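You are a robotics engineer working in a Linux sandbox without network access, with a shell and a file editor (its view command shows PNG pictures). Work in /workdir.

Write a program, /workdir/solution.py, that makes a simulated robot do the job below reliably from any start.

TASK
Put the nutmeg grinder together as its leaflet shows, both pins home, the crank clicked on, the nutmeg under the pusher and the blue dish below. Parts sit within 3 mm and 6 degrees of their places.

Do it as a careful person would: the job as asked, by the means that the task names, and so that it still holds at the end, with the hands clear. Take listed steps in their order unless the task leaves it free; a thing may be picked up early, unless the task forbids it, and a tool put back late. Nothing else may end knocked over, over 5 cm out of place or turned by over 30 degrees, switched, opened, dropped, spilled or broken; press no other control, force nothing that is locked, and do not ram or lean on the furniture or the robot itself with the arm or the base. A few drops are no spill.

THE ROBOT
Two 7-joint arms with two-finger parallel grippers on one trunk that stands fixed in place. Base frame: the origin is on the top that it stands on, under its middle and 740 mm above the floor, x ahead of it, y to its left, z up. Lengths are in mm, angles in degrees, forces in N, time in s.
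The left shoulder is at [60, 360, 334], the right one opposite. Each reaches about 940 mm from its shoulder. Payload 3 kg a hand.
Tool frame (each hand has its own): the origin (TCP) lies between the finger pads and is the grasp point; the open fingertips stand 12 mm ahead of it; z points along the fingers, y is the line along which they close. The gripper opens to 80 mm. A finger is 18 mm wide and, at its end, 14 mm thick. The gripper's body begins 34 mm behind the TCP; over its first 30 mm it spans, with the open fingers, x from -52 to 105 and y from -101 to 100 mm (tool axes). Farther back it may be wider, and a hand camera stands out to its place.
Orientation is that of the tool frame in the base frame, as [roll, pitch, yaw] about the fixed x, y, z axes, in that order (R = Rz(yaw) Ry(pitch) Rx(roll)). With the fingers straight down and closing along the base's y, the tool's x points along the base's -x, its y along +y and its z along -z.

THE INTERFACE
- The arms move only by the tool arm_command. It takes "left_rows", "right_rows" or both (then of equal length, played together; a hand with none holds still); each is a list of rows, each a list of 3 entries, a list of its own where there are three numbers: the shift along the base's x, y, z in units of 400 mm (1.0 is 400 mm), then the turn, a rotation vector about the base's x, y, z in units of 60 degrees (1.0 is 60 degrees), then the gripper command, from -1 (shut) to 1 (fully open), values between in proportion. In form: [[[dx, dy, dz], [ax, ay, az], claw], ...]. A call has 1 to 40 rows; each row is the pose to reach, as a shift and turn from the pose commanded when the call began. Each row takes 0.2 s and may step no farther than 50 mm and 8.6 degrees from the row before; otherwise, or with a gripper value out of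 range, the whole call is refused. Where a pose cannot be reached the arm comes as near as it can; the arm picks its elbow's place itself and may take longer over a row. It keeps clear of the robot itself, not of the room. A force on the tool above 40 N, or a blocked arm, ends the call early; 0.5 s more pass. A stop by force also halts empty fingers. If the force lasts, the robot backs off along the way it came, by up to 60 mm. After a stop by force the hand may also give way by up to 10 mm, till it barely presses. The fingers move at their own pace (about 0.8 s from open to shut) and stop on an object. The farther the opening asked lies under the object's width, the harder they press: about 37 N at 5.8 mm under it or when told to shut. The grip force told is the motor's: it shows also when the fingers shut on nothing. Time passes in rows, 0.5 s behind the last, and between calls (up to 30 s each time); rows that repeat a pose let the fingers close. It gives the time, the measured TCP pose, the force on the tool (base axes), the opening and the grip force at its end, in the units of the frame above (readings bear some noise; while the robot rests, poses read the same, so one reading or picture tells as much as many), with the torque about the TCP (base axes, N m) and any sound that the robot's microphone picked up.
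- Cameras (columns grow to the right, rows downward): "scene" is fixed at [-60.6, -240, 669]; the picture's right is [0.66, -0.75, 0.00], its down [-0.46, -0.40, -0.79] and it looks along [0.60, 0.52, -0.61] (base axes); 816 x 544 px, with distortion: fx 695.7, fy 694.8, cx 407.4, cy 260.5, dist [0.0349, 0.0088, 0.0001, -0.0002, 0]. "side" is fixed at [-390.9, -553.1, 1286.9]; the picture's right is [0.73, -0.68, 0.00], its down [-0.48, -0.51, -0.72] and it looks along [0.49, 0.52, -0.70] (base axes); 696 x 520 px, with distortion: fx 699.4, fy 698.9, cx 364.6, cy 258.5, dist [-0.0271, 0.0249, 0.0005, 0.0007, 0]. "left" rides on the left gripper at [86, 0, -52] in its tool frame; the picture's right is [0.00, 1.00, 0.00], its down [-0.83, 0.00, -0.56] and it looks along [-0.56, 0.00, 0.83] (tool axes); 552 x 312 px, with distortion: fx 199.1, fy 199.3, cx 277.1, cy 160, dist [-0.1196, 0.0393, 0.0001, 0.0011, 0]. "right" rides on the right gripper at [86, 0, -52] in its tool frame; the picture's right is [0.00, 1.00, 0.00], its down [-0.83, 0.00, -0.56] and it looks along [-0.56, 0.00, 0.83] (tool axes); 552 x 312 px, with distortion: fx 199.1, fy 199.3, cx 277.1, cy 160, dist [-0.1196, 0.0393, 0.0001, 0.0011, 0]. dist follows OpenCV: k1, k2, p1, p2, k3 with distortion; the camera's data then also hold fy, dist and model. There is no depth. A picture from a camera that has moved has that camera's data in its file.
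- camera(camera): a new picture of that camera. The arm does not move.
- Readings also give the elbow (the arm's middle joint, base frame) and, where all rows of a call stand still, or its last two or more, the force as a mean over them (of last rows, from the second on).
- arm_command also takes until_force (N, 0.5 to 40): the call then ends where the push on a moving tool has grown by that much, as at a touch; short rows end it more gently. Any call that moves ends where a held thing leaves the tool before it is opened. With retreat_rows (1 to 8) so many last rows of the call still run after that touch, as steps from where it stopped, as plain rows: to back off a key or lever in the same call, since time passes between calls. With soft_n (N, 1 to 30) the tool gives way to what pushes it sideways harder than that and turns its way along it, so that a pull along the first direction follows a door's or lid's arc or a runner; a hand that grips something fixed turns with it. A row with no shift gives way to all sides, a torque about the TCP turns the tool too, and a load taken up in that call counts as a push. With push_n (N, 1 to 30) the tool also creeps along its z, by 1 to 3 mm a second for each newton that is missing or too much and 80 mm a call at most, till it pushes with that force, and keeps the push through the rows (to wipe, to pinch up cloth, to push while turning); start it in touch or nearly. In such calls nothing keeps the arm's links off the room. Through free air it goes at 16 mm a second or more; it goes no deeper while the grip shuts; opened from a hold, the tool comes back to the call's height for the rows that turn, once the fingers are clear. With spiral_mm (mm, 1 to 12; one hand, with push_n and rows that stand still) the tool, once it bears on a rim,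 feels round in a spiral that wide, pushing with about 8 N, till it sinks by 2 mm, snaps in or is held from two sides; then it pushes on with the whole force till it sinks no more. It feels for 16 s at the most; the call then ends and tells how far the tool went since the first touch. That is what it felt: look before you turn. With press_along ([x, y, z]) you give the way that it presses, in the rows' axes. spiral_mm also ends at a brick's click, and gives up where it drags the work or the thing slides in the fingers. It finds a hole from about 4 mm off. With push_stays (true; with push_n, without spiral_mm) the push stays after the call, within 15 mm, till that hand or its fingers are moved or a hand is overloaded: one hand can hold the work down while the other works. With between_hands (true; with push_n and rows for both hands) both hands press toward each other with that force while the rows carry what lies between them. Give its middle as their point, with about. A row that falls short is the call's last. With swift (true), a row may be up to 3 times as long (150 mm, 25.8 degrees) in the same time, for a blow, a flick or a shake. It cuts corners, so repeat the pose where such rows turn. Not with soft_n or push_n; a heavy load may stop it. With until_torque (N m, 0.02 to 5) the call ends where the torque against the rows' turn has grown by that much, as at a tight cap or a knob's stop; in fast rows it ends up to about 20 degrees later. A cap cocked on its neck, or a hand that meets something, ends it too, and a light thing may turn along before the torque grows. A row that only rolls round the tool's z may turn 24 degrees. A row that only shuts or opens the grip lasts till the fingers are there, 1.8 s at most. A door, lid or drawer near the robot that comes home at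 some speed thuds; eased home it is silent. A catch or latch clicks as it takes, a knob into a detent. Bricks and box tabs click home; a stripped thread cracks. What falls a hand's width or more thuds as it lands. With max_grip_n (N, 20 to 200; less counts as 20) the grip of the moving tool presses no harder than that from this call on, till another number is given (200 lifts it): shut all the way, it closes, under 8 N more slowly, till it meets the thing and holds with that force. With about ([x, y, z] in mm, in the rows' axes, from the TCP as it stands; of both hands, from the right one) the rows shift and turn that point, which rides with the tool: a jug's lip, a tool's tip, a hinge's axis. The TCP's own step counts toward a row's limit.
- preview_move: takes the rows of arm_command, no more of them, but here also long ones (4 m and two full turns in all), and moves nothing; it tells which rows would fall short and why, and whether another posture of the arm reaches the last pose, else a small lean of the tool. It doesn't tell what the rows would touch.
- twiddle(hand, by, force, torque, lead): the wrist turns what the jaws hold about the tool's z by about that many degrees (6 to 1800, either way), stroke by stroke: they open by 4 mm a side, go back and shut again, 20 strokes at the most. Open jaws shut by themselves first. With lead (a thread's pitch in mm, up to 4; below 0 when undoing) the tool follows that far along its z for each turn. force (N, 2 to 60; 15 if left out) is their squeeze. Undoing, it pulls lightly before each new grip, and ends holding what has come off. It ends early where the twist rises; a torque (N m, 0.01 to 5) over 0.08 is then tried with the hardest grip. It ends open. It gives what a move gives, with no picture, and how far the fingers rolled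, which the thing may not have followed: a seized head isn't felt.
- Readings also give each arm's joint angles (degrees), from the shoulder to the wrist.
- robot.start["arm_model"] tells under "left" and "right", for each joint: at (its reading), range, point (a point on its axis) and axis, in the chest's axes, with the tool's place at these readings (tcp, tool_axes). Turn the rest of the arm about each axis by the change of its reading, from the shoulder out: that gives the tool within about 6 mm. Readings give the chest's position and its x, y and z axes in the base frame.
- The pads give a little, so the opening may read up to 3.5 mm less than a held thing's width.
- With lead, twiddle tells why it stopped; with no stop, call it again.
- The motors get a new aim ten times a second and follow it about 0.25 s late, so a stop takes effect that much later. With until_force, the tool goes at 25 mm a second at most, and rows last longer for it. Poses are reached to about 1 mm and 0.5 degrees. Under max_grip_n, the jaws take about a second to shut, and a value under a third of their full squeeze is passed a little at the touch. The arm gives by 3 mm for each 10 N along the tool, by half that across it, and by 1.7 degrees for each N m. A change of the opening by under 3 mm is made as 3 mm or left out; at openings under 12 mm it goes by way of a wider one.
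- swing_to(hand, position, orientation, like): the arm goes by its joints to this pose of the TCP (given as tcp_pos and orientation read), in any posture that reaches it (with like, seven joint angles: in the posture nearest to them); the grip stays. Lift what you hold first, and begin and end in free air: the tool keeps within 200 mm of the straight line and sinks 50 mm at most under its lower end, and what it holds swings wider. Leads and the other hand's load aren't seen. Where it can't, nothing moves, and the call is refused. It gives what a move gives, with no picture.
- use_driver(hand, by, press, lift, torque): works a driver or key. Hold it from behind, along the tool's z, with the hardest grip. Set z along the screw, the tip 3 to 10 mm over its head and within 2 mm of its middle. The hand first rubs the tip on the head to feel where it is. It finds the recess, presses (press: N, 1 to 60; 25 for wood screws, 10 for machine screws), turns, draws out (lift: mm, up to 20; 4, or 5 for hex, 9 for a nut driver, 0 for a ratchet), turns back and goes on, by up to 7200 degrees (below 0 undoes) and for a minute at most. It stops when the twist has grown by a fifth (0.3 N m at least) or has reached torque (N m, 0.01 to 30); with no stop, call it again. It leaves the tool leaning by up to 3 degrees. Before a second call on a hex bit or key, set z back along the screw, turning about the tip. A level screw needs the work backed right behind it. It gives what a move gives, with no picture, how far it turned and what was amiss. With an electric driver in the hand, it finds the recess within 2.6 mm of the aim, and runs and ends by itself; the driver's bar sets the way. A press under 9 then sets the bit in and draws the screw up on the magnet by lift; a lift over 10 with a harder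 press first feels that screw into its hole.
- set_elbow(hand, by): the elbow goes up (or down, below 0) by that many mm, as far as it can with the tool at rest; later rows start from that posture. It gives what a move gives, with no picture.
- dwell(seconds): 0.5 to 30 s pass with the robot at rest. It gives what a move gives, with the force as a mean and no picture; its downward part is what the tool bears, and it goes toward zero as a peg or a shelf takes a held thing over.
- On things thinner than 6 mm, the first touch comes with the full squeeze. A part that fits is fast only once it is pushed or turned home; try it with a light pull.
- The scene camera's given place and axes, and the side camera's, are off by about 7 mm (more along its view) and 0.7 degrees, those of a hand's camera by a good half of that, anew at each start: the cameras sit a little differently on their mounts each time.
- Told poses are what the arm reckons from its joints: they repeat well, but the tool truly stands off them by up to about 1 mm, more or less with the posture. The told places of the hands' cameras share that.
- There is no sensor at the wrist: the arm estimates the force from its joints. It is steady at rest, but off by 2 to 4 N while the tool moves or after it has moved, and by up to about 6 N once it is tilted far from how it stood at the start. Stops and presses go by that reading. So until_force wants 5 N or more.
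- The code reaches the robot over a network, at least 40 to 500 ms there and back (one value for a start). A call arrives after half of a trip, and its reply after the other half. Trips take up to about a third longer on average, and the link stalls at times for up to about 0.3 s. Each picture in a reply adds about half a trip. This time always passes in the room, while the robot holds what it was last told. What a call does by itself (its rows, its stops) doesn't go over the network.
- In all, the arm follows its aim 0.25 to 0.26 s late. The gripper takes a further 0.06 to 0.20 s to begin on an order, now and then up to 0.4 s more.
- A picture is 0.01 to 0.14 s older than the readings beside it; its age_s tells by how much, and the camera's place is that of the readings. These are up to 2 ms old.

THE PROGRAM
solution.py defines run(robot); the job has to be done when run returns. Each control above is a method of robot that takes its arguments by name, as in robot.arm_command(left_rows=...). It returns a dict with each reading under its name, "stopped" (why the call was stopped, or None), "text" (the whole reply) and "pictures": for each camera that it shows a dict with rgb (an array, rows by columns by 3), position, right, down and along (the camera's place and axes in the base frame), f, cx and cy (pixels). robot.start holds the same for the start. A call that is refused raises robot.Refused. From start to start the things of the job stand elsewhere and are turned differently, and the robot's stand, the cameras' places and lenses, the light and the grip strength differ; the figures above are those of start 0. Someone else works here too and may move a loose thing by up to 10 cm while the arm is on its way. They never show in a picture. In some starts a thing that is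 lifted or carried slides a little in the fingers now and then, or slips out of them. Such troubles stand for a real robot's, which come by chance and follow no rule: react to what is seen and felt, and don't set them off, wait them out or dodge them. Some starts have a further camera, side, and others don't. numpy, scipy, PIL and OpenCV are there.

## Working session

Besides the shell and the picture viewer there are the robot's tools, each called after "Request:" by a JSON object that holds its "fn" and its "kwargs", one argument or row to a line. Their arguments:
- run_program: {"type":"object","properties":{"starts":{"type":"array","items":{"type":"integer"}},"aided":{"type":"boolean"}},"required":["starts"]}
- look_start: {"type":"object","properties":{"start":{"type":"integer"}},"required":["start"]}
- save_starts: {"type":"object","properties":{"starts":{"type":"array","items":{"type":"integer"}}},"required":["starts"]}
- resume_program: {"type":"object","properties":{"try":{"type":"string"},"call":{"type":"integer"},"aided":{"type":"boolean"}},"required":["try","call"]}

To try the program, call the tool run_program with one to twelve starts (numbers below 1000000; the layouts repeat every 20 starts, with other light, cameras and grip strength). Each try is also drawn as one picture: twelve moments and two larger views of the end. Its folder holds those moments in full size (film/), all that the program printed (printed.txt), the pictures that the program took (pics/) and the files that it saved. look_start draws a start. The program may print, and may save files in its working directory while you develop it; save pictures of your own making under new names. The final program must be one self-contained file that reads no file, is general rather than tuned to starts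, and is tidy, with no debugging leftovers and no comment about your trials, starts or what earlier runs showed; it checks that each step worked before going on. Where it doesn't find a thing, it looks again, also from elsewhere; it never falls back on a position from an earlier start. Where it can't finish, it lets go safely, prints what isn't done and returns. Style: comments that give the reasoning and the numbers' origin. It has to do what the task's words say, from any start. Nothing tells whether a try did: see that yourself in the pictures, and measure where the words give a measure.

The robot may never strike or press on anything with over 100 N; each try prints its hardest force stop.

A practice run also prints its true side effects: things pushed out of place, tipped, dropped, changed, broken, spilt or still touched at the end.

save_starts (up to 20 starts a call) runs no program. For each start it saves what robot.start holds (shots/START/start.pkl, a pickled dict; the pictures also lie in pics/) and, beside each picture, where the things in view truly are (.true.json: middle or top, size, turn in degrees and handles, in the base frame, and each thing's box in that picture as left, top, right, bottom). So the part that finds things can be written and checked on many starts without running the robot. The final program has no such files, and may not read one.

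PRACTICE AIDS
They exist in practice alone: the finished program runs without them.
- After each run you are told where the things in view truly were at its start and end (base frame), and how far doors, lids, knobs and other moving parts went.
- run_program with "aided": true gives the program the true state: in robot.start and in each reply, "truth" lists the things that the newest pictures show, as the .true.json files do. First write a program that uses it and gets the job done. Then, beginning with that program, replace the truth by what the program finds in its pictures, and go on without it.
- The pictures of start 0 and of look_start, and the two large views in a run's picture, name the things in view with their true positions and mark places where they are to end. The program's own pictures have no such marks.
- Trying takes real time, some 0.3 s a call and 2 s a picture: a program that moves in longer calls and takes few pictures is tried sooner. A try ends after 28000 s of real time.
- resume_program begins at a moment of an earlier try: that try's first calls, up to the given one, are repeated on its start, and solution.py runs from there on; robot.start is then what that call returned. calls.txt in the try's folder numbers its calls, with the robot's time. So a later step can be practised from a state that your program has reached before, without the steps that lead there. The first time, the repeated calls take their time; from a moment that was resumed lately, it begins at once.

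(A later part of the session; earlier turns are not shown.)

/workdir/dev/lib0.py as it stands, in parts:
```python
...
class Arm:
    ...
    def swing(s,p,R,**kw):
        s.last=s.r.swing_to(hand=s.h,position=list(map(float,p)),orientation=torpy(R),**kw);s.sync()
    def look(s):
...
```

View /workdir/pics/b.png

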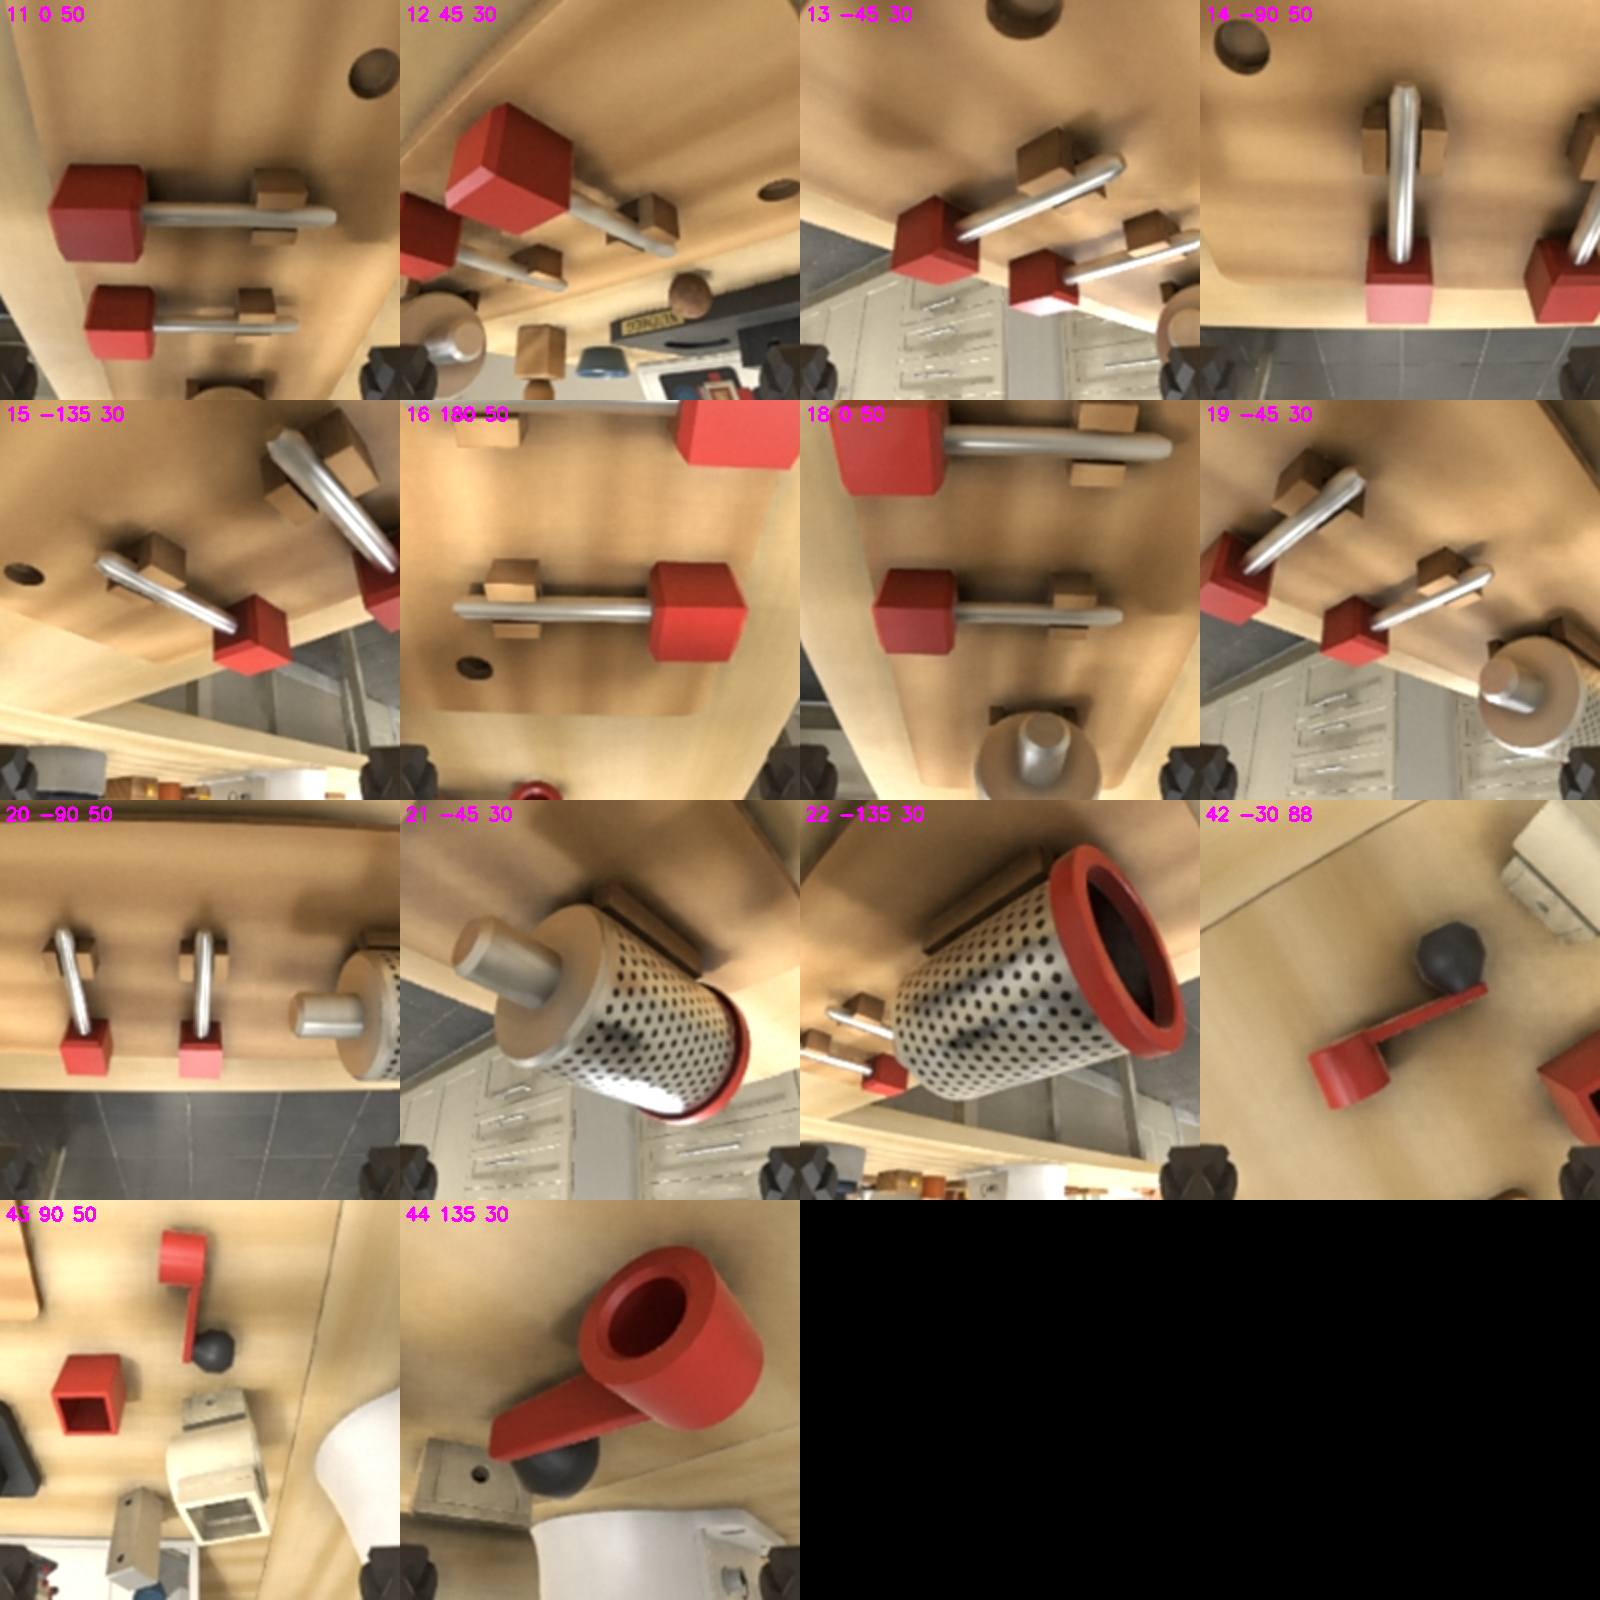

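View /workdir/pics/a.png

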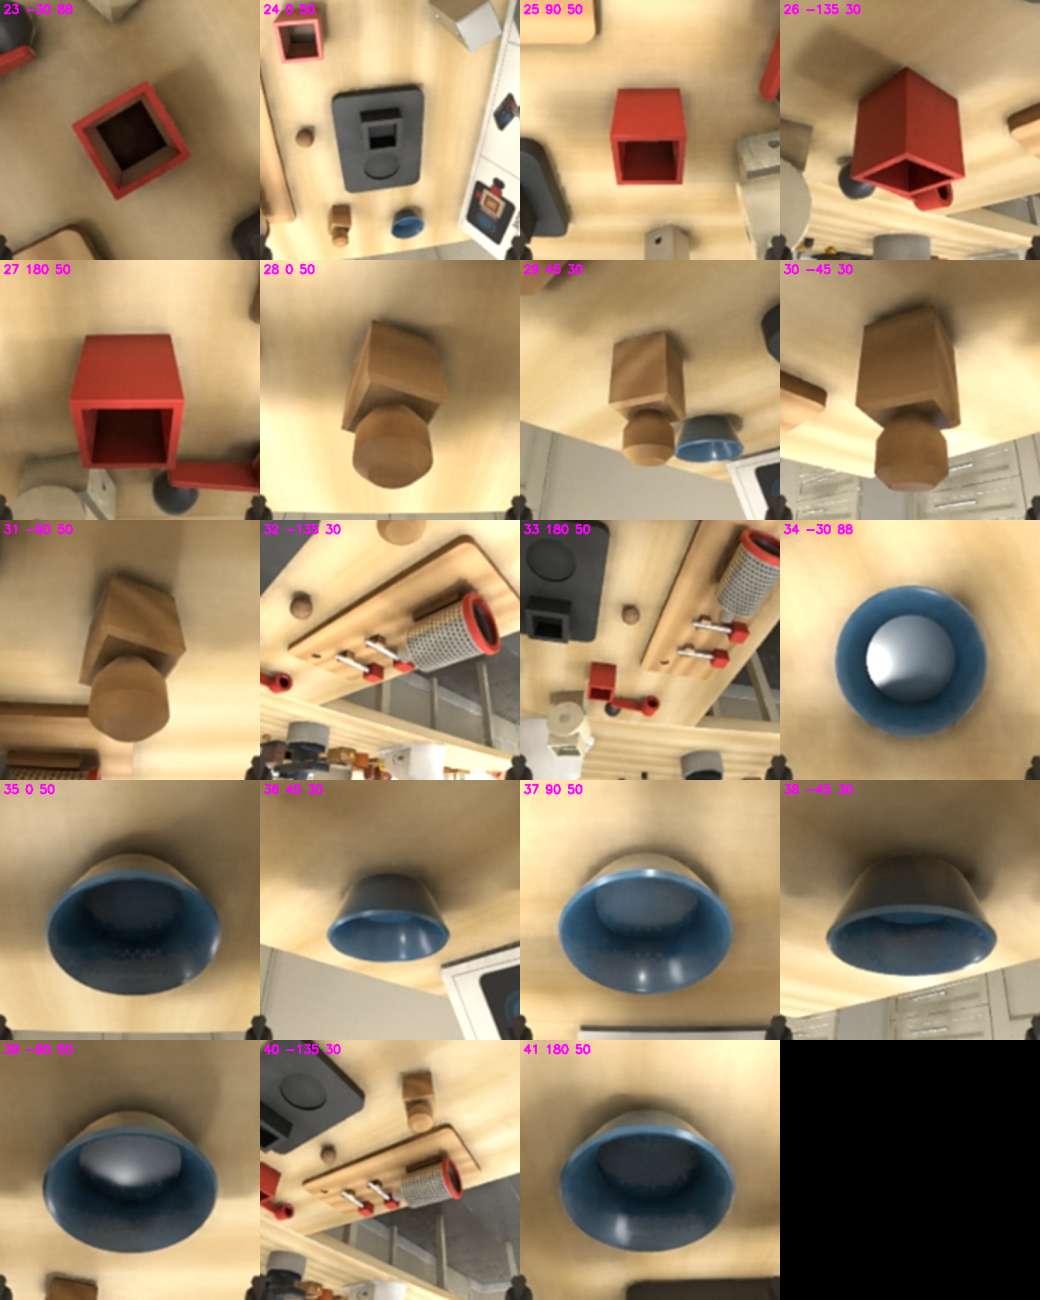

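```bash
cd /workdir
cat > dev/geom.py <<'EOF'
import numpy as np, cv2
from scipy.spatial.transform import Rotation as Rot

def unit(v):
    v=np.asarray(v,float); return v/(np.linalg.norm(v,axis=-1,keepdims=True)+1e-12)
def rotv(v): return Rot.from_rotvec(np.asarray(v,float),degrees=True).as_matrix()
def pose(p=(0,0,0),R=None):
    T=np.eye(4);T[:3,3]=p
    if R is not None:T[:3,:3]=R
    return T
def RX(a): return pose(R=rotv([a,0,0]))
def RY(a): return pose(R=rotv([0,a,0]))
def RZ(a): return pose(R=rotv([0,0,a]))
def TR(x,y,z): return pose((x,y,z))
def inv(T): return pose(-T[:3,:3].T@T[:3,3],T[:3,:3].T)
def app(T,P): return np.asarray(P)@T[:3,:3].T+T[:3,3]
def twist(v): return pose(v[:3],rotv(v[3:]))
def untwist(T): return np.r_[T[:3,3],Rot.from_matrix(T[:3,:3]).as_rotvec(degrees=True)]

class Shape:
    def __init__(s,step=2.5):
        s.step=step;s.tri=np.zeros((0,3,3));s.e=np.zeros((0,13))
    def loft(s,rings,T=np.eye(4),smooth=False):
        G=np.array([app(T,r) for r in rings]);H=np.roll(G,-1,1)
        N=unit(np.cross(H[1:]-G[:-1],G[1:]-H[:-1]))
        tri=np.concatenate([np.stack([G[:-1],H[:-1],H[1:]],2),np.stack([G[:-1],H[1:],G[1:]],2)]).reshape(-1,3,3)
        s.tri=np.vstack([s.tri,tri[np.linalg.norm(np.cross(tri[:,1]-tri[:,0],tri[:,2]-tri[:,0]),axis=1)>1e-6]])
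        for i in range(len(G)):
            for j in range(G.shape[1]):
                if i<len(G)-1:s.edge(G[i,j],G[i+1,j],N[i,j],N[i,j-1])
                if 0<i<len(G)-1:s.edge(G[i,j],H[i,j],N[i-1,j],N[i,j])
        return s
    def edge(s,a,b,n1,n2,sharp=None):
        L=np.linalg.norm(b-a)
        if L<.3:return
        n=max(1,int(round(L/s.step)));t=(np.arange(n)[:,None]+.5)/n
        sharp=n1@n2<.8 if sharp is None else sharp
        s.e=np.vstack([s.e,np.c_[a+t*(b-a),np.tile(np.r_[(b-a)/L,n1,n2,sharp],(n,1))]])
    def round(s,prof,T=np.eye(4),n=None):
        n=n or int(np.clip(max(r for r,z in prof)*2.4,16,56));a=np.arange(n)*2*np.pi/n
        return s.loft([np.c_[r*np.cos(a),r*np.sin(a),np.full(n,z)] for r,z in prof],T)
    def square(s,prof,T=np.eye(4)):
        return s.loft([[[r,r,z],[-r,r,z],[-r,-r,z],[r,-r,z]] for r,z in prof],T)
    def box(s,lo,hi):
        c=(np.array(lo)+hi)/2;h=(np.array(hi)-lo)/2
        return s.loft([c+h*np.array([[r,r,z],[-r,r,z],[-r,-r,z],[r,-r,z]]) for r,z in((0,-1),(1,-1),(1,1),(0,1))])
    def ball(s,c,r):
        return s.round([(r*np.sin(a),-r*np.cos(a)) for a in np.linspace(0,np.pi,13)],TR(*c),24)
    def hole(s,r,T):
        a=np.arange(13)*2*np.pi/12;P=app(T,np.c_[r*np.cos(a),r*np.sin(a),0*a]*1.035)
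        for i in range(12):s.edge(P[i],P[i+1],T[:3,2],T[:3,2],True)
        return s

def hidden(P,tri,slack=1.0):
    """P, tri in camera frame"""
    if not len(P) or not len(tri):return np.zeros(len(P),bool)
    a,b,c=tri[:,0],tri[:,1],tri[:,2];n=np.cross(b-a,c-a);d=(n*a).sum(1);k=d<0
    a,b,c,n,d=a[k],b[k],c[k],n[k],d[k]
    Q=(P*(1-slack/np.linalg.norm(P,axis=1,keepdims=True)))
    m=(Q@np.cross(a,b).T<=0)&(Q@np.cross(b,c).T<=0)&(Q@np.cross(c,a).T<=0)&(Q@n.T<d)
    return m.any(1)

class View:
    def __init__(s,pic,mount=None):
        R=np.stack([pic['right'],pic['down'],pic['along']],1)
        s.told=pose(pic['position'],Rot.from_matrix(R).as_matrix());s.fix=np.eye(4)
        s.f=np.array([pic['f'],pic['fy']]);s.c=np.array([pic['cx'],pic['cy']]);s.k=np.array(pic['dist'],float)
        s.rgb=pic['rgb'];s.size=np.array(s.rgb.shape[1::-1])
        s.img=cv2.GaussianBlur(np.sqrt(s.rgb.astype(np.float32)*255),(0,0),.6)
    @property
    def T(s): return s.told@s.fix
    def pix(s,Q):
        z=np.maximum(Q[...,2],1e-3);x=np.clip(Q[...,0]/z,-3,3);y=np.clip(Q[...,1]/z,-3,3);k1,k2,p1,p2,k3=s.k
        r2=x*x+y*y;g=1+r2*(k1+r2*(k2+r2*k3))
        return np.stack([x*g+2*p1*x*y+p2*(r2+2*x*x),y*g+p1*(r2+2*y*y)+2*p2*x*y],-1)*s.f+s.c
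    def outline(s,shape,T,others=()):
        C=inv(s.T)@T;e=shape.e;Q=app(C,e[:,:3]);eye=unit(inv(C)[:3,3]-e[:,:3])
        f1=(e[:,6:9]*eye).sum(1);f2=(e[:,9:12]*eye).sum(1)
        k=((f1>0)!=(f2>0))|((e[:,12]>0)&(np.maximum(f1,f2)>.1))
        uv=s.pix(Q);k&=(Q[:,2]>20)&(uv>3).all(1)&(uv<s.size-4).all(1)
        i=np.nonzero(k)[0]
        i=i[~hidden(Q[i],app(C,shape.tri))]
        for sh,To in others:i=i[~hidden(Q[i],app(inv(s.T)@To,sh.tri))]
        t=s.pix(Q[i]+.5*e[i,3:6]@C[:3,:3].T)-uv[i];t=unit(t)
        return e[i,:3],uv[i],np.c_[-t[:,1],t[:,0]]
    def edges(s,uv,n,reach):
        o=np.arange(-reach-1,reach+1.01,.5);t=np.c_[n[:,1],-n[:,0]]
        prof=0
        for a in(-1,0,1):
            X=(uv[:,None]+n[:,None]*o[:,None]+a*t[:,None]).astype(np.float32)
            prof=prof+cv2.remap(s.img,X[...,0],X[...,1],cv2.INTER_CUBIC,borderMode=cv2.BORDER_REPLICATE)/3
        g=np.linalg.norm(prof[:,2:]-prof[:,:-2],axis=2);o=o[1:-1]
        a,b,c=g[:,:-2],g[:,1:-1],g[:,2:]
        peak=(b>a)&(b>=c)&(b>2.0)
        sc=peak*np.minimum(b,25)**.7*np.exp(-.5*(o[1:-1]/(.7*reach))**2)
        j=sc.argmax(1);r=np.arange(len(j));a,b,c=a[r,j],b[r,j],c[r,j]
        off=o[1:-1][j]+.25*(a-c)/np.minimum(a-2*b+c,-1e-6)
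        ok=peak[r,j]
        return np.where(ok,off,0),ok*b/(b+6)
EOF
cat > dev/models0.py <<'EOF'
from geom import *
D=dict(plate=15,sx=-30,so=22,si=15.8,st=39,rx=32,rr=22,rd=4,hz=27,hr=3.5,cr=10,bx=75,by=52,
 col=15,ch=80,chz=12,chz2=68,
 hso=22,hsh=24,hR=28,hri=24,hax=54,hx0=-27,hx1=27,hco=23,hci=18.5,ht=93,hhz=12,hbr=7.5,hcb=68,
 ph=9,pr=3,pl=53,
 dr=23,dfr=25.5,dfi=20,dfl=6,dl=66,dsr=7,dL=88,
 co=18,ci=15,cH=42,
 us=14,uh=40,ur=12,uk0=46,uk1=57,ut=60,utr=9,un=8,
 sR=28,sr=21,sh=24,
 kR=14,kl=24,kr=8,ka=5,kw=8,kL=66,kb=58,kbr=12,kbz=-12)
def build(D):
    globals().update(D);M={}
    a=np.radians(np.linspace(0,90,6));q=np.concatenate([np.c_[sx_*(bx-cr)+cr*np.cos(a+k*np.pi/2),sy_*(by-cr)+cr*np.sin(a+k*np.pi/2)] for k,(sx_,sy_) in enumerate([(1,1),(-1,1),(-1,-1),(1,-1)])])
    s=Shape().loft([np.c_[q*k,np.full(len(q),z)] for k,z in((0,0),(1,0),(1,plate),(0,plate))])
    s.square([(so,plate-1),(so,st),(si,st),(si,plate-1)],TR(sx,0,0))
    s.round([(rr+.01,plate+.05),(rr,plate+.06),(rr,plate)],TR(rx,0,0))
    for g in(1,-1):s.hole(hr,TR(sx,g*so,hz)@RX(-90*g))
    M['base']=s
    s=Shape().square([(0,0),(col,0),(col,ch),(0,ch)])
    for g in(1,-1):
        for z in(chz,chz2):s.hole(hr,TR(0,g*col,z)@RX(-90*g))
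    M['column']=s
    s=Shape().square([(0,0),(hso,0),(hso,hsh+12),(0,hsh+12)]).square([(hco,hcb),(hco,ht),(hci,ht),(hci,ht-12),(0,ht-12)])
    s.round([(0,hx0),(hR,hx0),(hR,hx1),(hri,hx1),(hri,hx0+4),(0,hx0+4)],TR(0,0,hax)@RY(90)).hole(hbr,TR(hx0,0,hax)@RY(-90))
    for g in(1,-1):s.hole(hr,TR(0,g*hso,hhz)@RX(-90*g))
    M['housing']=s
    M['pin']=Shape().square([(0,-18),(ph,-18),(ph,0),(0,0)]).round([(pr,0),(pr,pl-3),(pr-1.2,pl),(0,pl)])
    M['drum']=Shape().round([(0,dl-4),(dfi,dl-4),(dfi,0),(dfr,0),(dfr,dfl),(dr,dfl),(dr,dl),(dsr,dl),(dsr,dL-1),(dsr-1,dL),(0,dL)])
    M['chute']=Shape().square([(ci,0),(co,0),(co,cH),(ci,cH),(ci,0)])
    M['pusher']=Shape().square([(0,0),(us,0),(us,uh),(0,uh)]).round([(un,uh),(un,uk0-3),(ur,uk0),(ur,uk1),(utr,ut),(0,ut)])
    M['dish']=Shape().round([(0,0),(sr,0),(sR,sh),(sR-2,sh),(sr-2,2),(0,2)])
    M['nutmeg']=Shape().ball((0,0,11),11)
    M['crank']=Shape().round([(0,0),(kR,0),(kR,kl),(kr,kl),(kr,5),(0,5)]).box((10,-kw,0),(kL,kw,ka)).ball((kb,0,kbz),kbr)
    return M
def truepose(t):
    c=np.array(t['centre']);n=t['name'];y=t['yaw']
    key=[k for k in('base','column','housing','pin','chute','pusher','dish','nutmeg','crank','grating') if k in n]
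    if not key:return None
    k=key[0]
    if k=='pin':return k,TR(*c)@RZ(y)@RX(-90)@TR(0,0,-17.5)
    if k=='grating':return 'drum',TR(*c)@RZ(y-20)@RY(90)@TR(0,0,-44)
    if k=='crank':return k,TR(*c)@RZ(y+180)@RX(90)@TR(-28,0,0)
    return k,TR(c[0],c[1],0)@RZ(y)
def draw(v,things,box=None,z=3):
    im=cv2.resize(v.rgb[:,:,::-1],None,fx=z,fy=z,interpolation=cv2.INTER_CUBIC)
    for i,(sh,T) in enumerate(things):
        P,uv,n=v.outline(sh,T,[t for j,t in enumerate(things) if j!=i])
        for u in (uv+.5)*z-.5:cv2.circle(im,(int(round(u[0])),int(round(u[1]))),1,(0,255,0),-1)
    return im
EOF
cat > dev/t1.py <<'EOF'
from models0 import *
import pickle,sys
T,log=pickle.load(open('../runs/003_start15/survey.pkl','rb'))
M=build(D)
th=[truepose(t) for t in T];th=[(M[t[0]],t[1]) for t in th if t]
ims=[draw(View(log[i]['pic']),th,z=2)[60:560,200:900] for i in(9,33,43,6)]
cv2.imwrite('../pics/a.png',np.vstack([np.hstack(ims[:2]),np.hstack(ims[2:])]))
EOF
cd dev; time python3 t1.py
```

```text
real	0m0.792s
user	0m1.033s
sys	0m0.117s
```

View /workdir/pics/a.png

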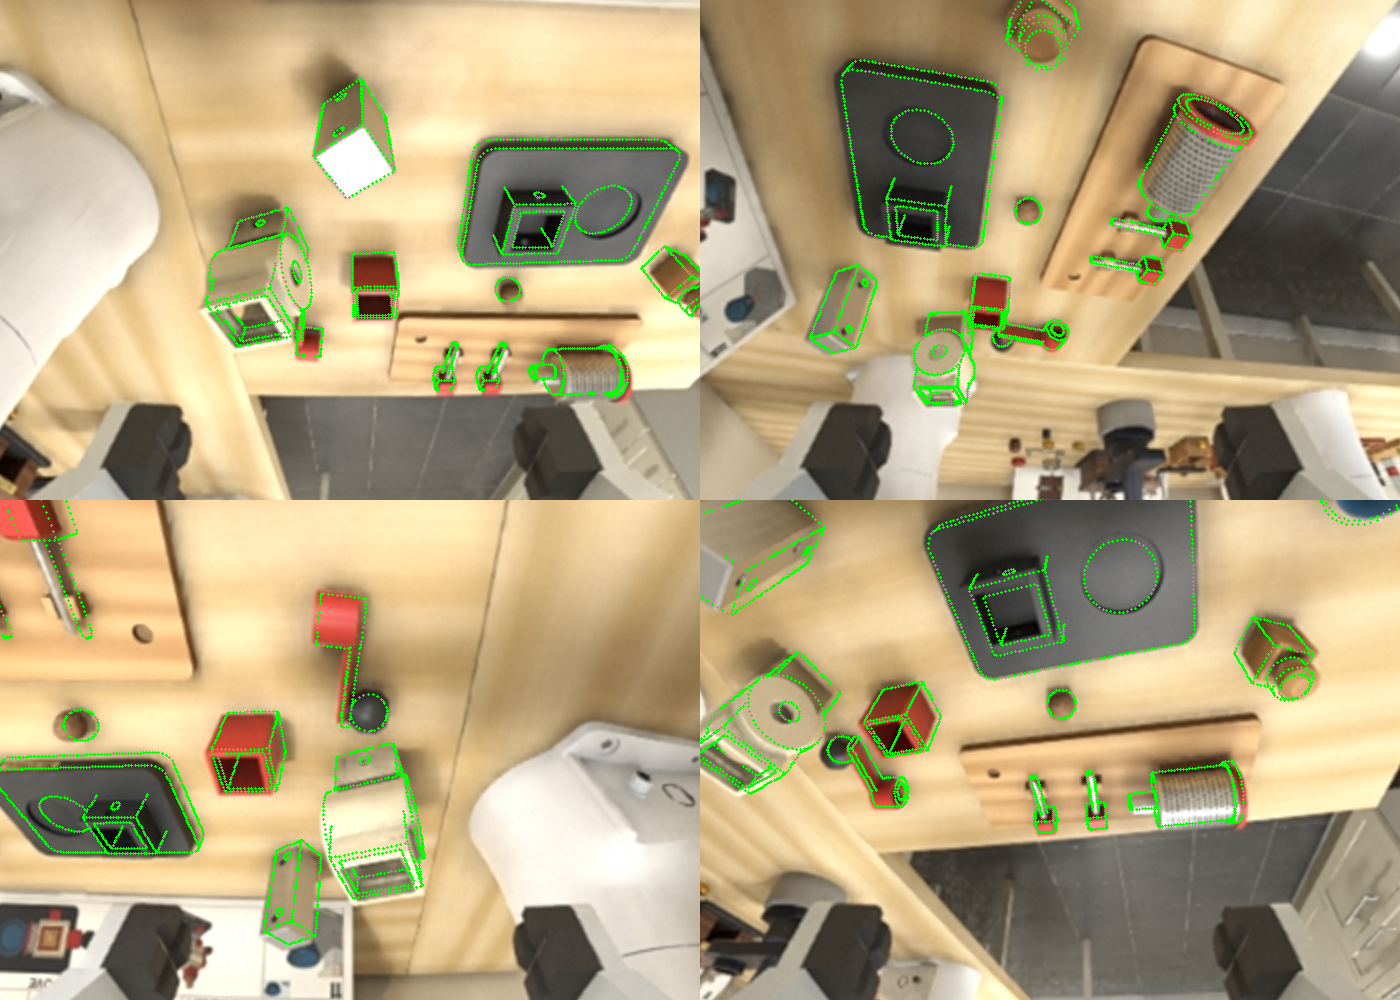

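```bash
cd /workdir/dev; sed -i 's/        return e\[i,:3\],uv\[i\],np.c_\[-t\[:,1\],t\[:,0\]\]/        s.idx=i\n        return e[i,:3],uv[i],np.c_[-t[:,1],t[:,0]]/' geom.py
cat > dimfit.py <<'EOF'
from models0 import *
import models0,pickle,sys
import scipy.sparse as sp
def skew(P):
    Z=np.zeros(len(P));x,y,z=P.T
    return np.stack([np.c_[Z,-z,y],np.c_[z,Z,-x],np.c_[-y,x,Z]],1)
def dimfit(views,th,D,free,sched,mounts=None,build=build,flat=('base','column','housing','chute','pusher','dish','nutmeg')):
    D=dict(D);D0=dict(D);fix=views[0].fix.copy();per=[np.zeros(6) for v in views];told=[v.told.copy() for v in views]
    nT=len(th);nV=len(views);N=6+6*nT+6*nV+len(free)
    for reach,dims in sched:
        M=build(D);dM=[]
        for k in free:
            D2=dict(D);D2[k]+=1e-4;M2=build(D2)
            dM.append({m:(M2[m].e[:,:3]-M[m].e[:,:3])/1e-4 for m in M if M2[m].e.shape==M[m].e.shape and np.abs(M2[m].e-M[m].e).max()>1e-9})
        H=np.zeros((N,N));b=np.zeros(N);rs=[]
        for vi,v in enumerate(views):
            for ti,(nm,T) in enumerate(th):
                C=inv(v.T)@T
                if np.linalg.norm(C[:3,3])>350 or C[2,3]<10:continue
                P,uv,n=v.outline(M[nm],T,[(M[a],b_) for j,(a,b_) in enumerate(th) if j!=ti and np.linalg.norm(b_[:3,3]-T[:3,3])<150]);idx=v.idx
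                k=~((uv[:,1]>222)&(np.abs(uv[:,0]-277)>68))
                P,uv,n,idx=P[k],uv[k],n[k],idx[k]
                if len(P)<5:continue
                r,w=v.edges(uv,n,reach);w=w/(1+(r/(reach*.25))**2)**2
                Q=app(C,P);G=np.stack([((v.pix(Q+d*.01)-uv)*n).sum(1)/.01 for d in np.eye(3)],1)
                Jc=-np.c_[G,np.cross(Q,G)*np.pi/180];Go=G@C[:3,:3]
                Jo=np.c_[Go,np.cross(P,Go)*np.pi/180]
                Jd=np.stack([(d[nm][idx]*Go).sum(1) if nm in d and dims else np.zeros(len(P)) for d in dM],1)
                J=np.c_[Jc,Jo,Jc,Jd];I=np.r_[0:6,6+6*ti:12+6*ti,6+6*nT+6*vi:12+6*nT+6*vi,N-len(free):N]
                H[np.ix_(I,I)]+=J.T@(J*w[:,None]);b[I]+=J.T@(w*r);rs.append(r[w>.1])
        pr=np.zeros(N)+.01
        for ti,(nm,T) in enumerate(th):
            pr[6+6*ti:12+6*ti]=[1,1,1e6,1e6,1e6,1] if nm in flat else 1
        o=6+6*nT;pv=np.array([60,60,60,1500,1500,1500.])
        pr[o:o+6*nV]=np.tile(pv,nV);b[o:o+6*nV]-=np.concatenate(per)*np.tile(pv,nV)
        pr[N-len(free):]=1
        x=np.linalg.solve(H+np.diag(pr),b)
        fix=fix@twist(x[:6])
        for ti in range(nT):th[ti]=(th[ti][0],th[ti][1]@twist(x[6+6*ti:12+6*ti]))
        for vi,v in enumerate(views):per[vi]+=x[o+6*vi:o+6*vi+6];v.fix=fix@twist(per[vi])
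        for k,d in zip(free,x[N-len(free):]):D[k]+=d
        rs=np.concatenate(rs);print(reach,len(rs),np.median(np.abs(rs)).round(3),untwist(fix).round(2))
    print('per',np.std(per,0).round(2),np.abs(per).max(0).round(2))
    print({k:round(float(D[k]),2) for k in free})
    for nm,T in th:print(nm,T[:3,3].round(1),Rot.from_matrix(T[:3,:3]).as_euler('xyz',degrees=True).round(1))
    return D
if __name__=='__main__':
    T,log=pickle.load(open('../runs/003_start15/survey.pkl','rb'))
    th=[t for t in map(truepose,T) if t];views=[View(l['pic']) for l in log]
    free=[k for k in D if k not in('rd','hx0','cr','dfi_','ka','kbz')]
    D=dimfit(views,th,D,free,[(8,0),(8,0),(6,0),(6,0),(5,1),(5,1),(4,1),(4,1),(3,1),(3,1),(3,1),(2,1),(2,1),(2,1)])
    pickle.dump((views,th,D),open('fit15.pkl','wb'))
EOF
time python3 dimfit.py
cat > show.py <<'EOF'
from models0 import *
import pickle,sys
views,th,D=pickle.load(open(sys.argv[1],'rb'))
M=build(D);th=[(M[a],b) for a,b in th]
ims=[]
for i in map(int,sys.argv[2].split(',')):
    ims.append(draw(views[i],th,z=3)[230:730,580:1080])
while len(ims)%3: ims.append(np.zeros_like(ims[0]))
cv2.imwrite('../pics/a.png',np.vstack([np.hstack(ims[k:k+3]) for k in range(0,len(ims),3)]))
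EOF
python3 show.py fit15.pkl 2,5,17,21,22,42,44,30,36
```

```text
8 17322 1.155 [ 0.02 -0.02  0.36  0.07  0.04 -0.02]
8 17973 1.092 [ 0.02  0.02  0.71  0.14  0.08 -0.05]
6 16734 0.831 [-0.    0.06  0.87  0.19  0.12 -0.07]
6 16967 0.807 [-0.02  0.09  1.05  0.23  0.14 -0.1 ]
5 16256 0.67 [-0.01 -0.03  1.3   0.24  0.16 -0.12]
5 16488 0.655 [ 0.   -0.12  1.54  0.26  0.17 -0.13]
4 15206 0.536 [-0.   -0.19  1.69  0.27  0.18 -0.15]
4 15654 0.529 [-0.01 -0.25  1.84  0.28  0.19 -0.16]
3 13759 0.413 [-0.02 -0.28  1.92  0.28  0.2  -0.17]
3 13797 0.41 [-0.03 -0.29  1.99  0.29  0.21 -0.18]
3 13853 0.401 [-0.03 -0.32  2.07  0.29  0.21 -0.2 ]
2 10652 0.285 [-0.04 -0.32  2.11  0.3   0.22 -0.21]
2 10648 0.283 [-0.04 -0.31  2.15  0.3   0.22 -0.22]
2 10639 0.276 [-0.04 -0.3   2.18  0.31  0.22 -0.22]
per [0.06 0.09 0.03 0.01 0.01 0.01] [0.21 0.25 0.09 0.04 0.04 0.02]
{'plate': 14.68, 'sx': -29.17, 'so': 21.79, 'si': 16.09, 'st': 38.29, 'rx': 34.02, 'rr': 22.75, 'hz': 25.48, 'hr': 3.11, 'bx': 75.86, 'by': 52.65, 'col': 15.09, 'ch': 79.37, 'chz': 11.71, 'chz2': 67.86, 'hso': 22.14, 'hsh': 24.1, 'hR': 28.38, 'hri': 23.79, 'hax': 54.4, 'hx1': 26.12, 'hco': 22.83, 'hci': 18.96, 'ht': 91.49, 'hhz': 11.91, 'hbr': 7.78, 'hcb': 68.0, 'ph': 8.84, 'pr': 3.15, 'pl': 52.17, 'dr': 23.17, 'dfr': 25.48, 'dfi': 20.37, 'dfl': 6.26, 'dl': 65.2, 'dsr': 7.2, 'dL': 87.76, 'co': 17.93, 'ci': 14.67, 'cH': 40.91, 'us': 14.41, 'uh': 39.21, 'ur': 12.02, 'uk0': 44.71, 'uk1': 55.01, 'ut': 59.14, 'utr': 8.87, 'un': 7.8, 'sR': 27.88, 'sr': 20.38, 'sh': 23.47, 'kR': 13.69, 'kl': 24.65, 'kr': 8.5, 'kw': 8.19, 'kL': 65.11, 'kb': 57.07, 'kbr': 12.69}
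base [444.1 350.9   0. ] [-0.   0.   2.3]
column [283.5 421.4  -0. ] [ 0.  -0.  34.4]
pin [382.4 141.1  18.9] [-91.3  -2.6  -1.9]
housing [215.2 315.    0. ] [  -0.    -0.  -162.8]
pin [433.  140.2  17.3] [-88.9   0.1  -1.7]
drum [553.8 168.1  38.6] [178.2  89.5  -3.4]
chute [299.7 277.7   0. ] [  0.   -0.  -89.2]
nutmeg [422.7 261.7  -0. ] [ -0.    0.  124.6]
pusher [572.9 286.3  -0. ] [ 0.  -0.  67.8]
dish [609.6 390.7   0. ] [ 0.  -0.  74.5]
crank [225.8 192.8  12.5] [88.5 -2.2 82.4]
real	1m35.063s
user	1m43.809s
sys	0m0.252s
```

View /workdir/pics/a.png

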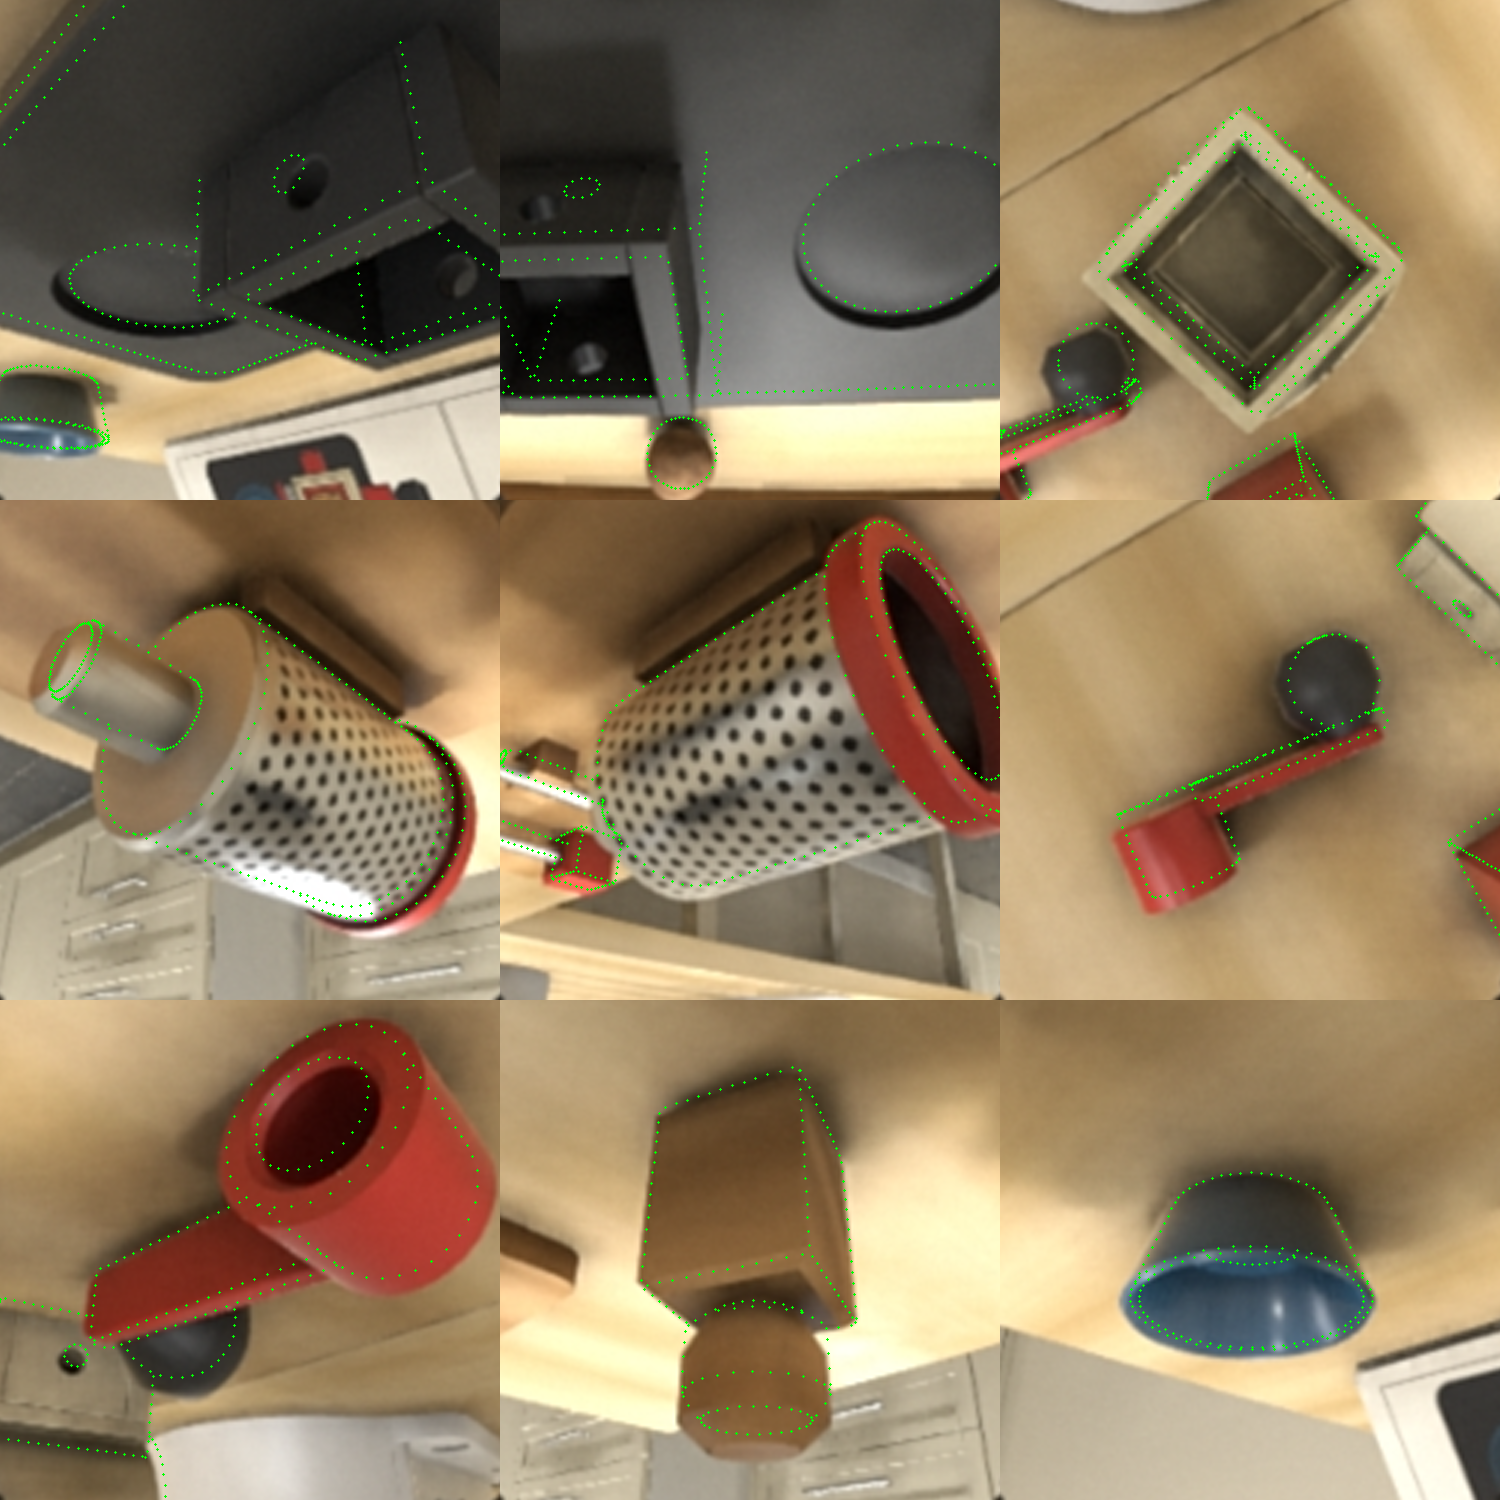

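```bash
cd /workdir/dev; python3 - <<'EOF'
s=open('geom.py').read()
i=s.index('    def edges(s')
s=s[:i]+'''    def edges(s,uv,n,reach,near=1.5):
        m=reach+2*near+1;o=np.arange(-m,m+.01,.5);t=np.c_[n[:,1],-n[:,0]]
        prof=0
        for a in(-1,0,1):
            X=(uv[:,None]+n[:,None]*o[:,None]+a*t[:,None]).astype(np.float32)
            prof=prof+cv2.remap(s.img,X[...,0],X[...,1],cv2.INTER_CUBIC,borderMode=cv2.BORDER_REPLICATE)/3
        g=np.linalg.norm(prof[:,2:]-prof[:,:-2],axis=2);o=o[1:-1];r=np.arange(len(uv))
        mid=np.zeros(len(uv))
        if reach:
            sh=np.mgrid[-reach:reach+.01:.5,-reach:reach+.01:.5].reshape(2,-1);sh=sh[:,np.hypot(*sh)<=reach]
            J=np.rint((n@sh-o[0])*2).astype(int)
            sc=(g/(g+10))[r[:,None],J].sum(0)*(1-.1*(np.hypot(*sh)/reach)**2)
            mid=n@sh[:,sc.argmax()]
        a,b,c=g[:,:-2],g[:,1:-1],g[:,2:]
        peak=(b>a)&(b>=c)&(b>2.0)
        sc=peak*np.minimum(b,25)**.7*np.exp(-.5*((o[1:-1]-mid[:,None])/near)**2)
        j=sc.argmax(1);a,b,c=a[r,j],b[r,j],c[r,j]
        off=o[1:-1][j]+.25*(a-c)/np.minimum(a-2*b+c,-1e-6)
        ok=peak[r,j]
        return np.where(ok,off,0),ok*b/(b+6)/(1+((off-mid)/near)**2)**2
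'''
open('geom.py','w').write(s)
s=open('dimfit.py').read()
s=s.replace("for reach,dims in sched","for reach,near,dims in sched").replace("r,w=v.edges(uv,n,reach);w=w/(1+(r/(reach*.25))**2)**2","r,w=v.edges(uv,n,reach,near)").replace("for k in free:\n            D2","for k in (free if dims else []):\n            D2")
s=s.replace("if nm in d and dims else np.zeros(len(P)) for d in dM],1)","if nm in d else np.zeros(len(P)) for d in dM],1) if dims else np.zeros((len(P),len(free)))")
s=s.replace("[(8,0),(8,0),(6,0),(6,0),(5,1),(5,1),(4,1),(4,1),(3,1),(3,1),(3,1),(2,1),(2,1),(2,1)]","[(12,1.5,0),(8,1.5,0),(5,1.5,0),(4,2,1),(3,2,1),(2,2,1),(0,2,1),(0,2,1),(0,1.5,1),(0,1.5,1),(0,1,1),(0,1,1)]")
open('dimfit.py','w').write(s)
EOF
export OMP_NUM_THREADS=1; time python3 dimfit.py; python3 show.py fit15.pkl 2,5,17,21,22,42,44,30,36
```

```text
12 26190 3.164 [ 0.2  -0.9   4.39  0.59  0.13 -0.26]
8 27594 1.035 [ 0.25 -1.72  6.55  0.43  0.14 -0.19]
5 28133 0.7 [ 0.5  -1.95  7.63  0.29  0.07 -0.15]
4 29383 0.639 [ 0.58 -2.03  8.61  0.29  0.05 -0.16]
3 29440 0.522 [ 0.62 -2.14  8.94  0.26  0.05 -0.17]
2 29521 0.47 [ 0.56 -2.17  9.1   0.25  0.07 -0.18]
0 29461 0.436 [ 0.57 -2.28  9.19  0.22  0.06 -0.18]
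0 29532 0.412 [ 0.6  -2.35  9.27  0.21  0.05 -0.18]
0 28616 0.378 [ 0.63 -2.4   9.31  0.2   0.05 -0.18]
0 28595 0.365 [ 0.66 -2.43  9.34  0.19  0.04 -0.18]
0 26387 0.322 [ 0.67 -2.45  9.35  0.18  0.04 -0.18]
0 26359 0.314 [ 0.68 -2.46  9.36  0.18  0.04 -0.18]
per [0.1  0.11 0.12 0.02 0.02 0.01] [0.25 0.23 0.29 0.04 0.04 0.03]
{'plate': 15.04, 'sx': -27.71, 'so': 21.88, 'si': 15.45, 'st': 38.13, 'rx': 32.0, 'rr': 23.55, 'hz': 26.2, 'hr': 3.28, 'bx': 74.79, 'by': 51.66, 'col': 14.81, 'ch': 78.34, 'chz': 12.43, 'chz2': 66.49, 'hso': 21.94, 'hsh': 21.81, 'hR': 28.2, 'hri': 20.95, 'hax': 52.2, 'hx1': 24.72, 'hco': 22.59, 'hci': 18.54, 'ht': 92.11, 'hhz': 10.33, 'hbr': 7.22, 'hcb': 68.0, 'ph': 8.91, 'pr': 3.01, 'pl': 51.1, 'dr': 22.77, 'dfr': 25.13, 'dfi': 19.94, 'dfl': 5.69, 'dl': 64.69, 'dsr': 7.5, 'dL': 87.74, 'co': 17.83, 'ci': 14.31, 'cH': 41.03, 'us': 13.67, 'uh': 37.71, 'ur': 11.4, 'uk0': 43.65, 'uk1': 55.59, 'ut': 59.67, 'utr': 7.17, 'un': 8.13, 'sR': 27.78, 'sr': 20.84, 'sh': 23.32, 'kR': 14.0, 'kl': 21.89, 'kr': 7.86, 'kw': 7.51, 'kL': 63.08, 'kb': 55.75, 'kbr': 14.13}
base [445.2 350.2   0. ] [-0.  -0.   1.8]
column [283.5 419.6  -0. ] [ 0.  -0.  33.8]
pin [383.6 142.7  18.6] [-90.2  -0.2  -1.4]
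housing [214.8 314.   -0. ] [  -0.     0.  -163.2]
pin [433.6 141.5  18.7] [-90.2  -0.4  -1.4]
drum [553.  168.6  38.4] [ 91.4  86.6 -90.3]
chute [300.1 277.8   0. ] [ -0.   0. -89.]
nutmeg [423.1 261.6  -0. ] [  0.   -0.  124.4]
pusher [572.7 286.5  -0. ] [ 0.   0.  67.8]
dish [610.2 390.1   0. ] [-0.   0.  75.6]
crank [228.2 192.3  13.3] [89.9  0.1 83.7]
real	1m2.376s
user	1m2.161s
sys	0m0.176s
```

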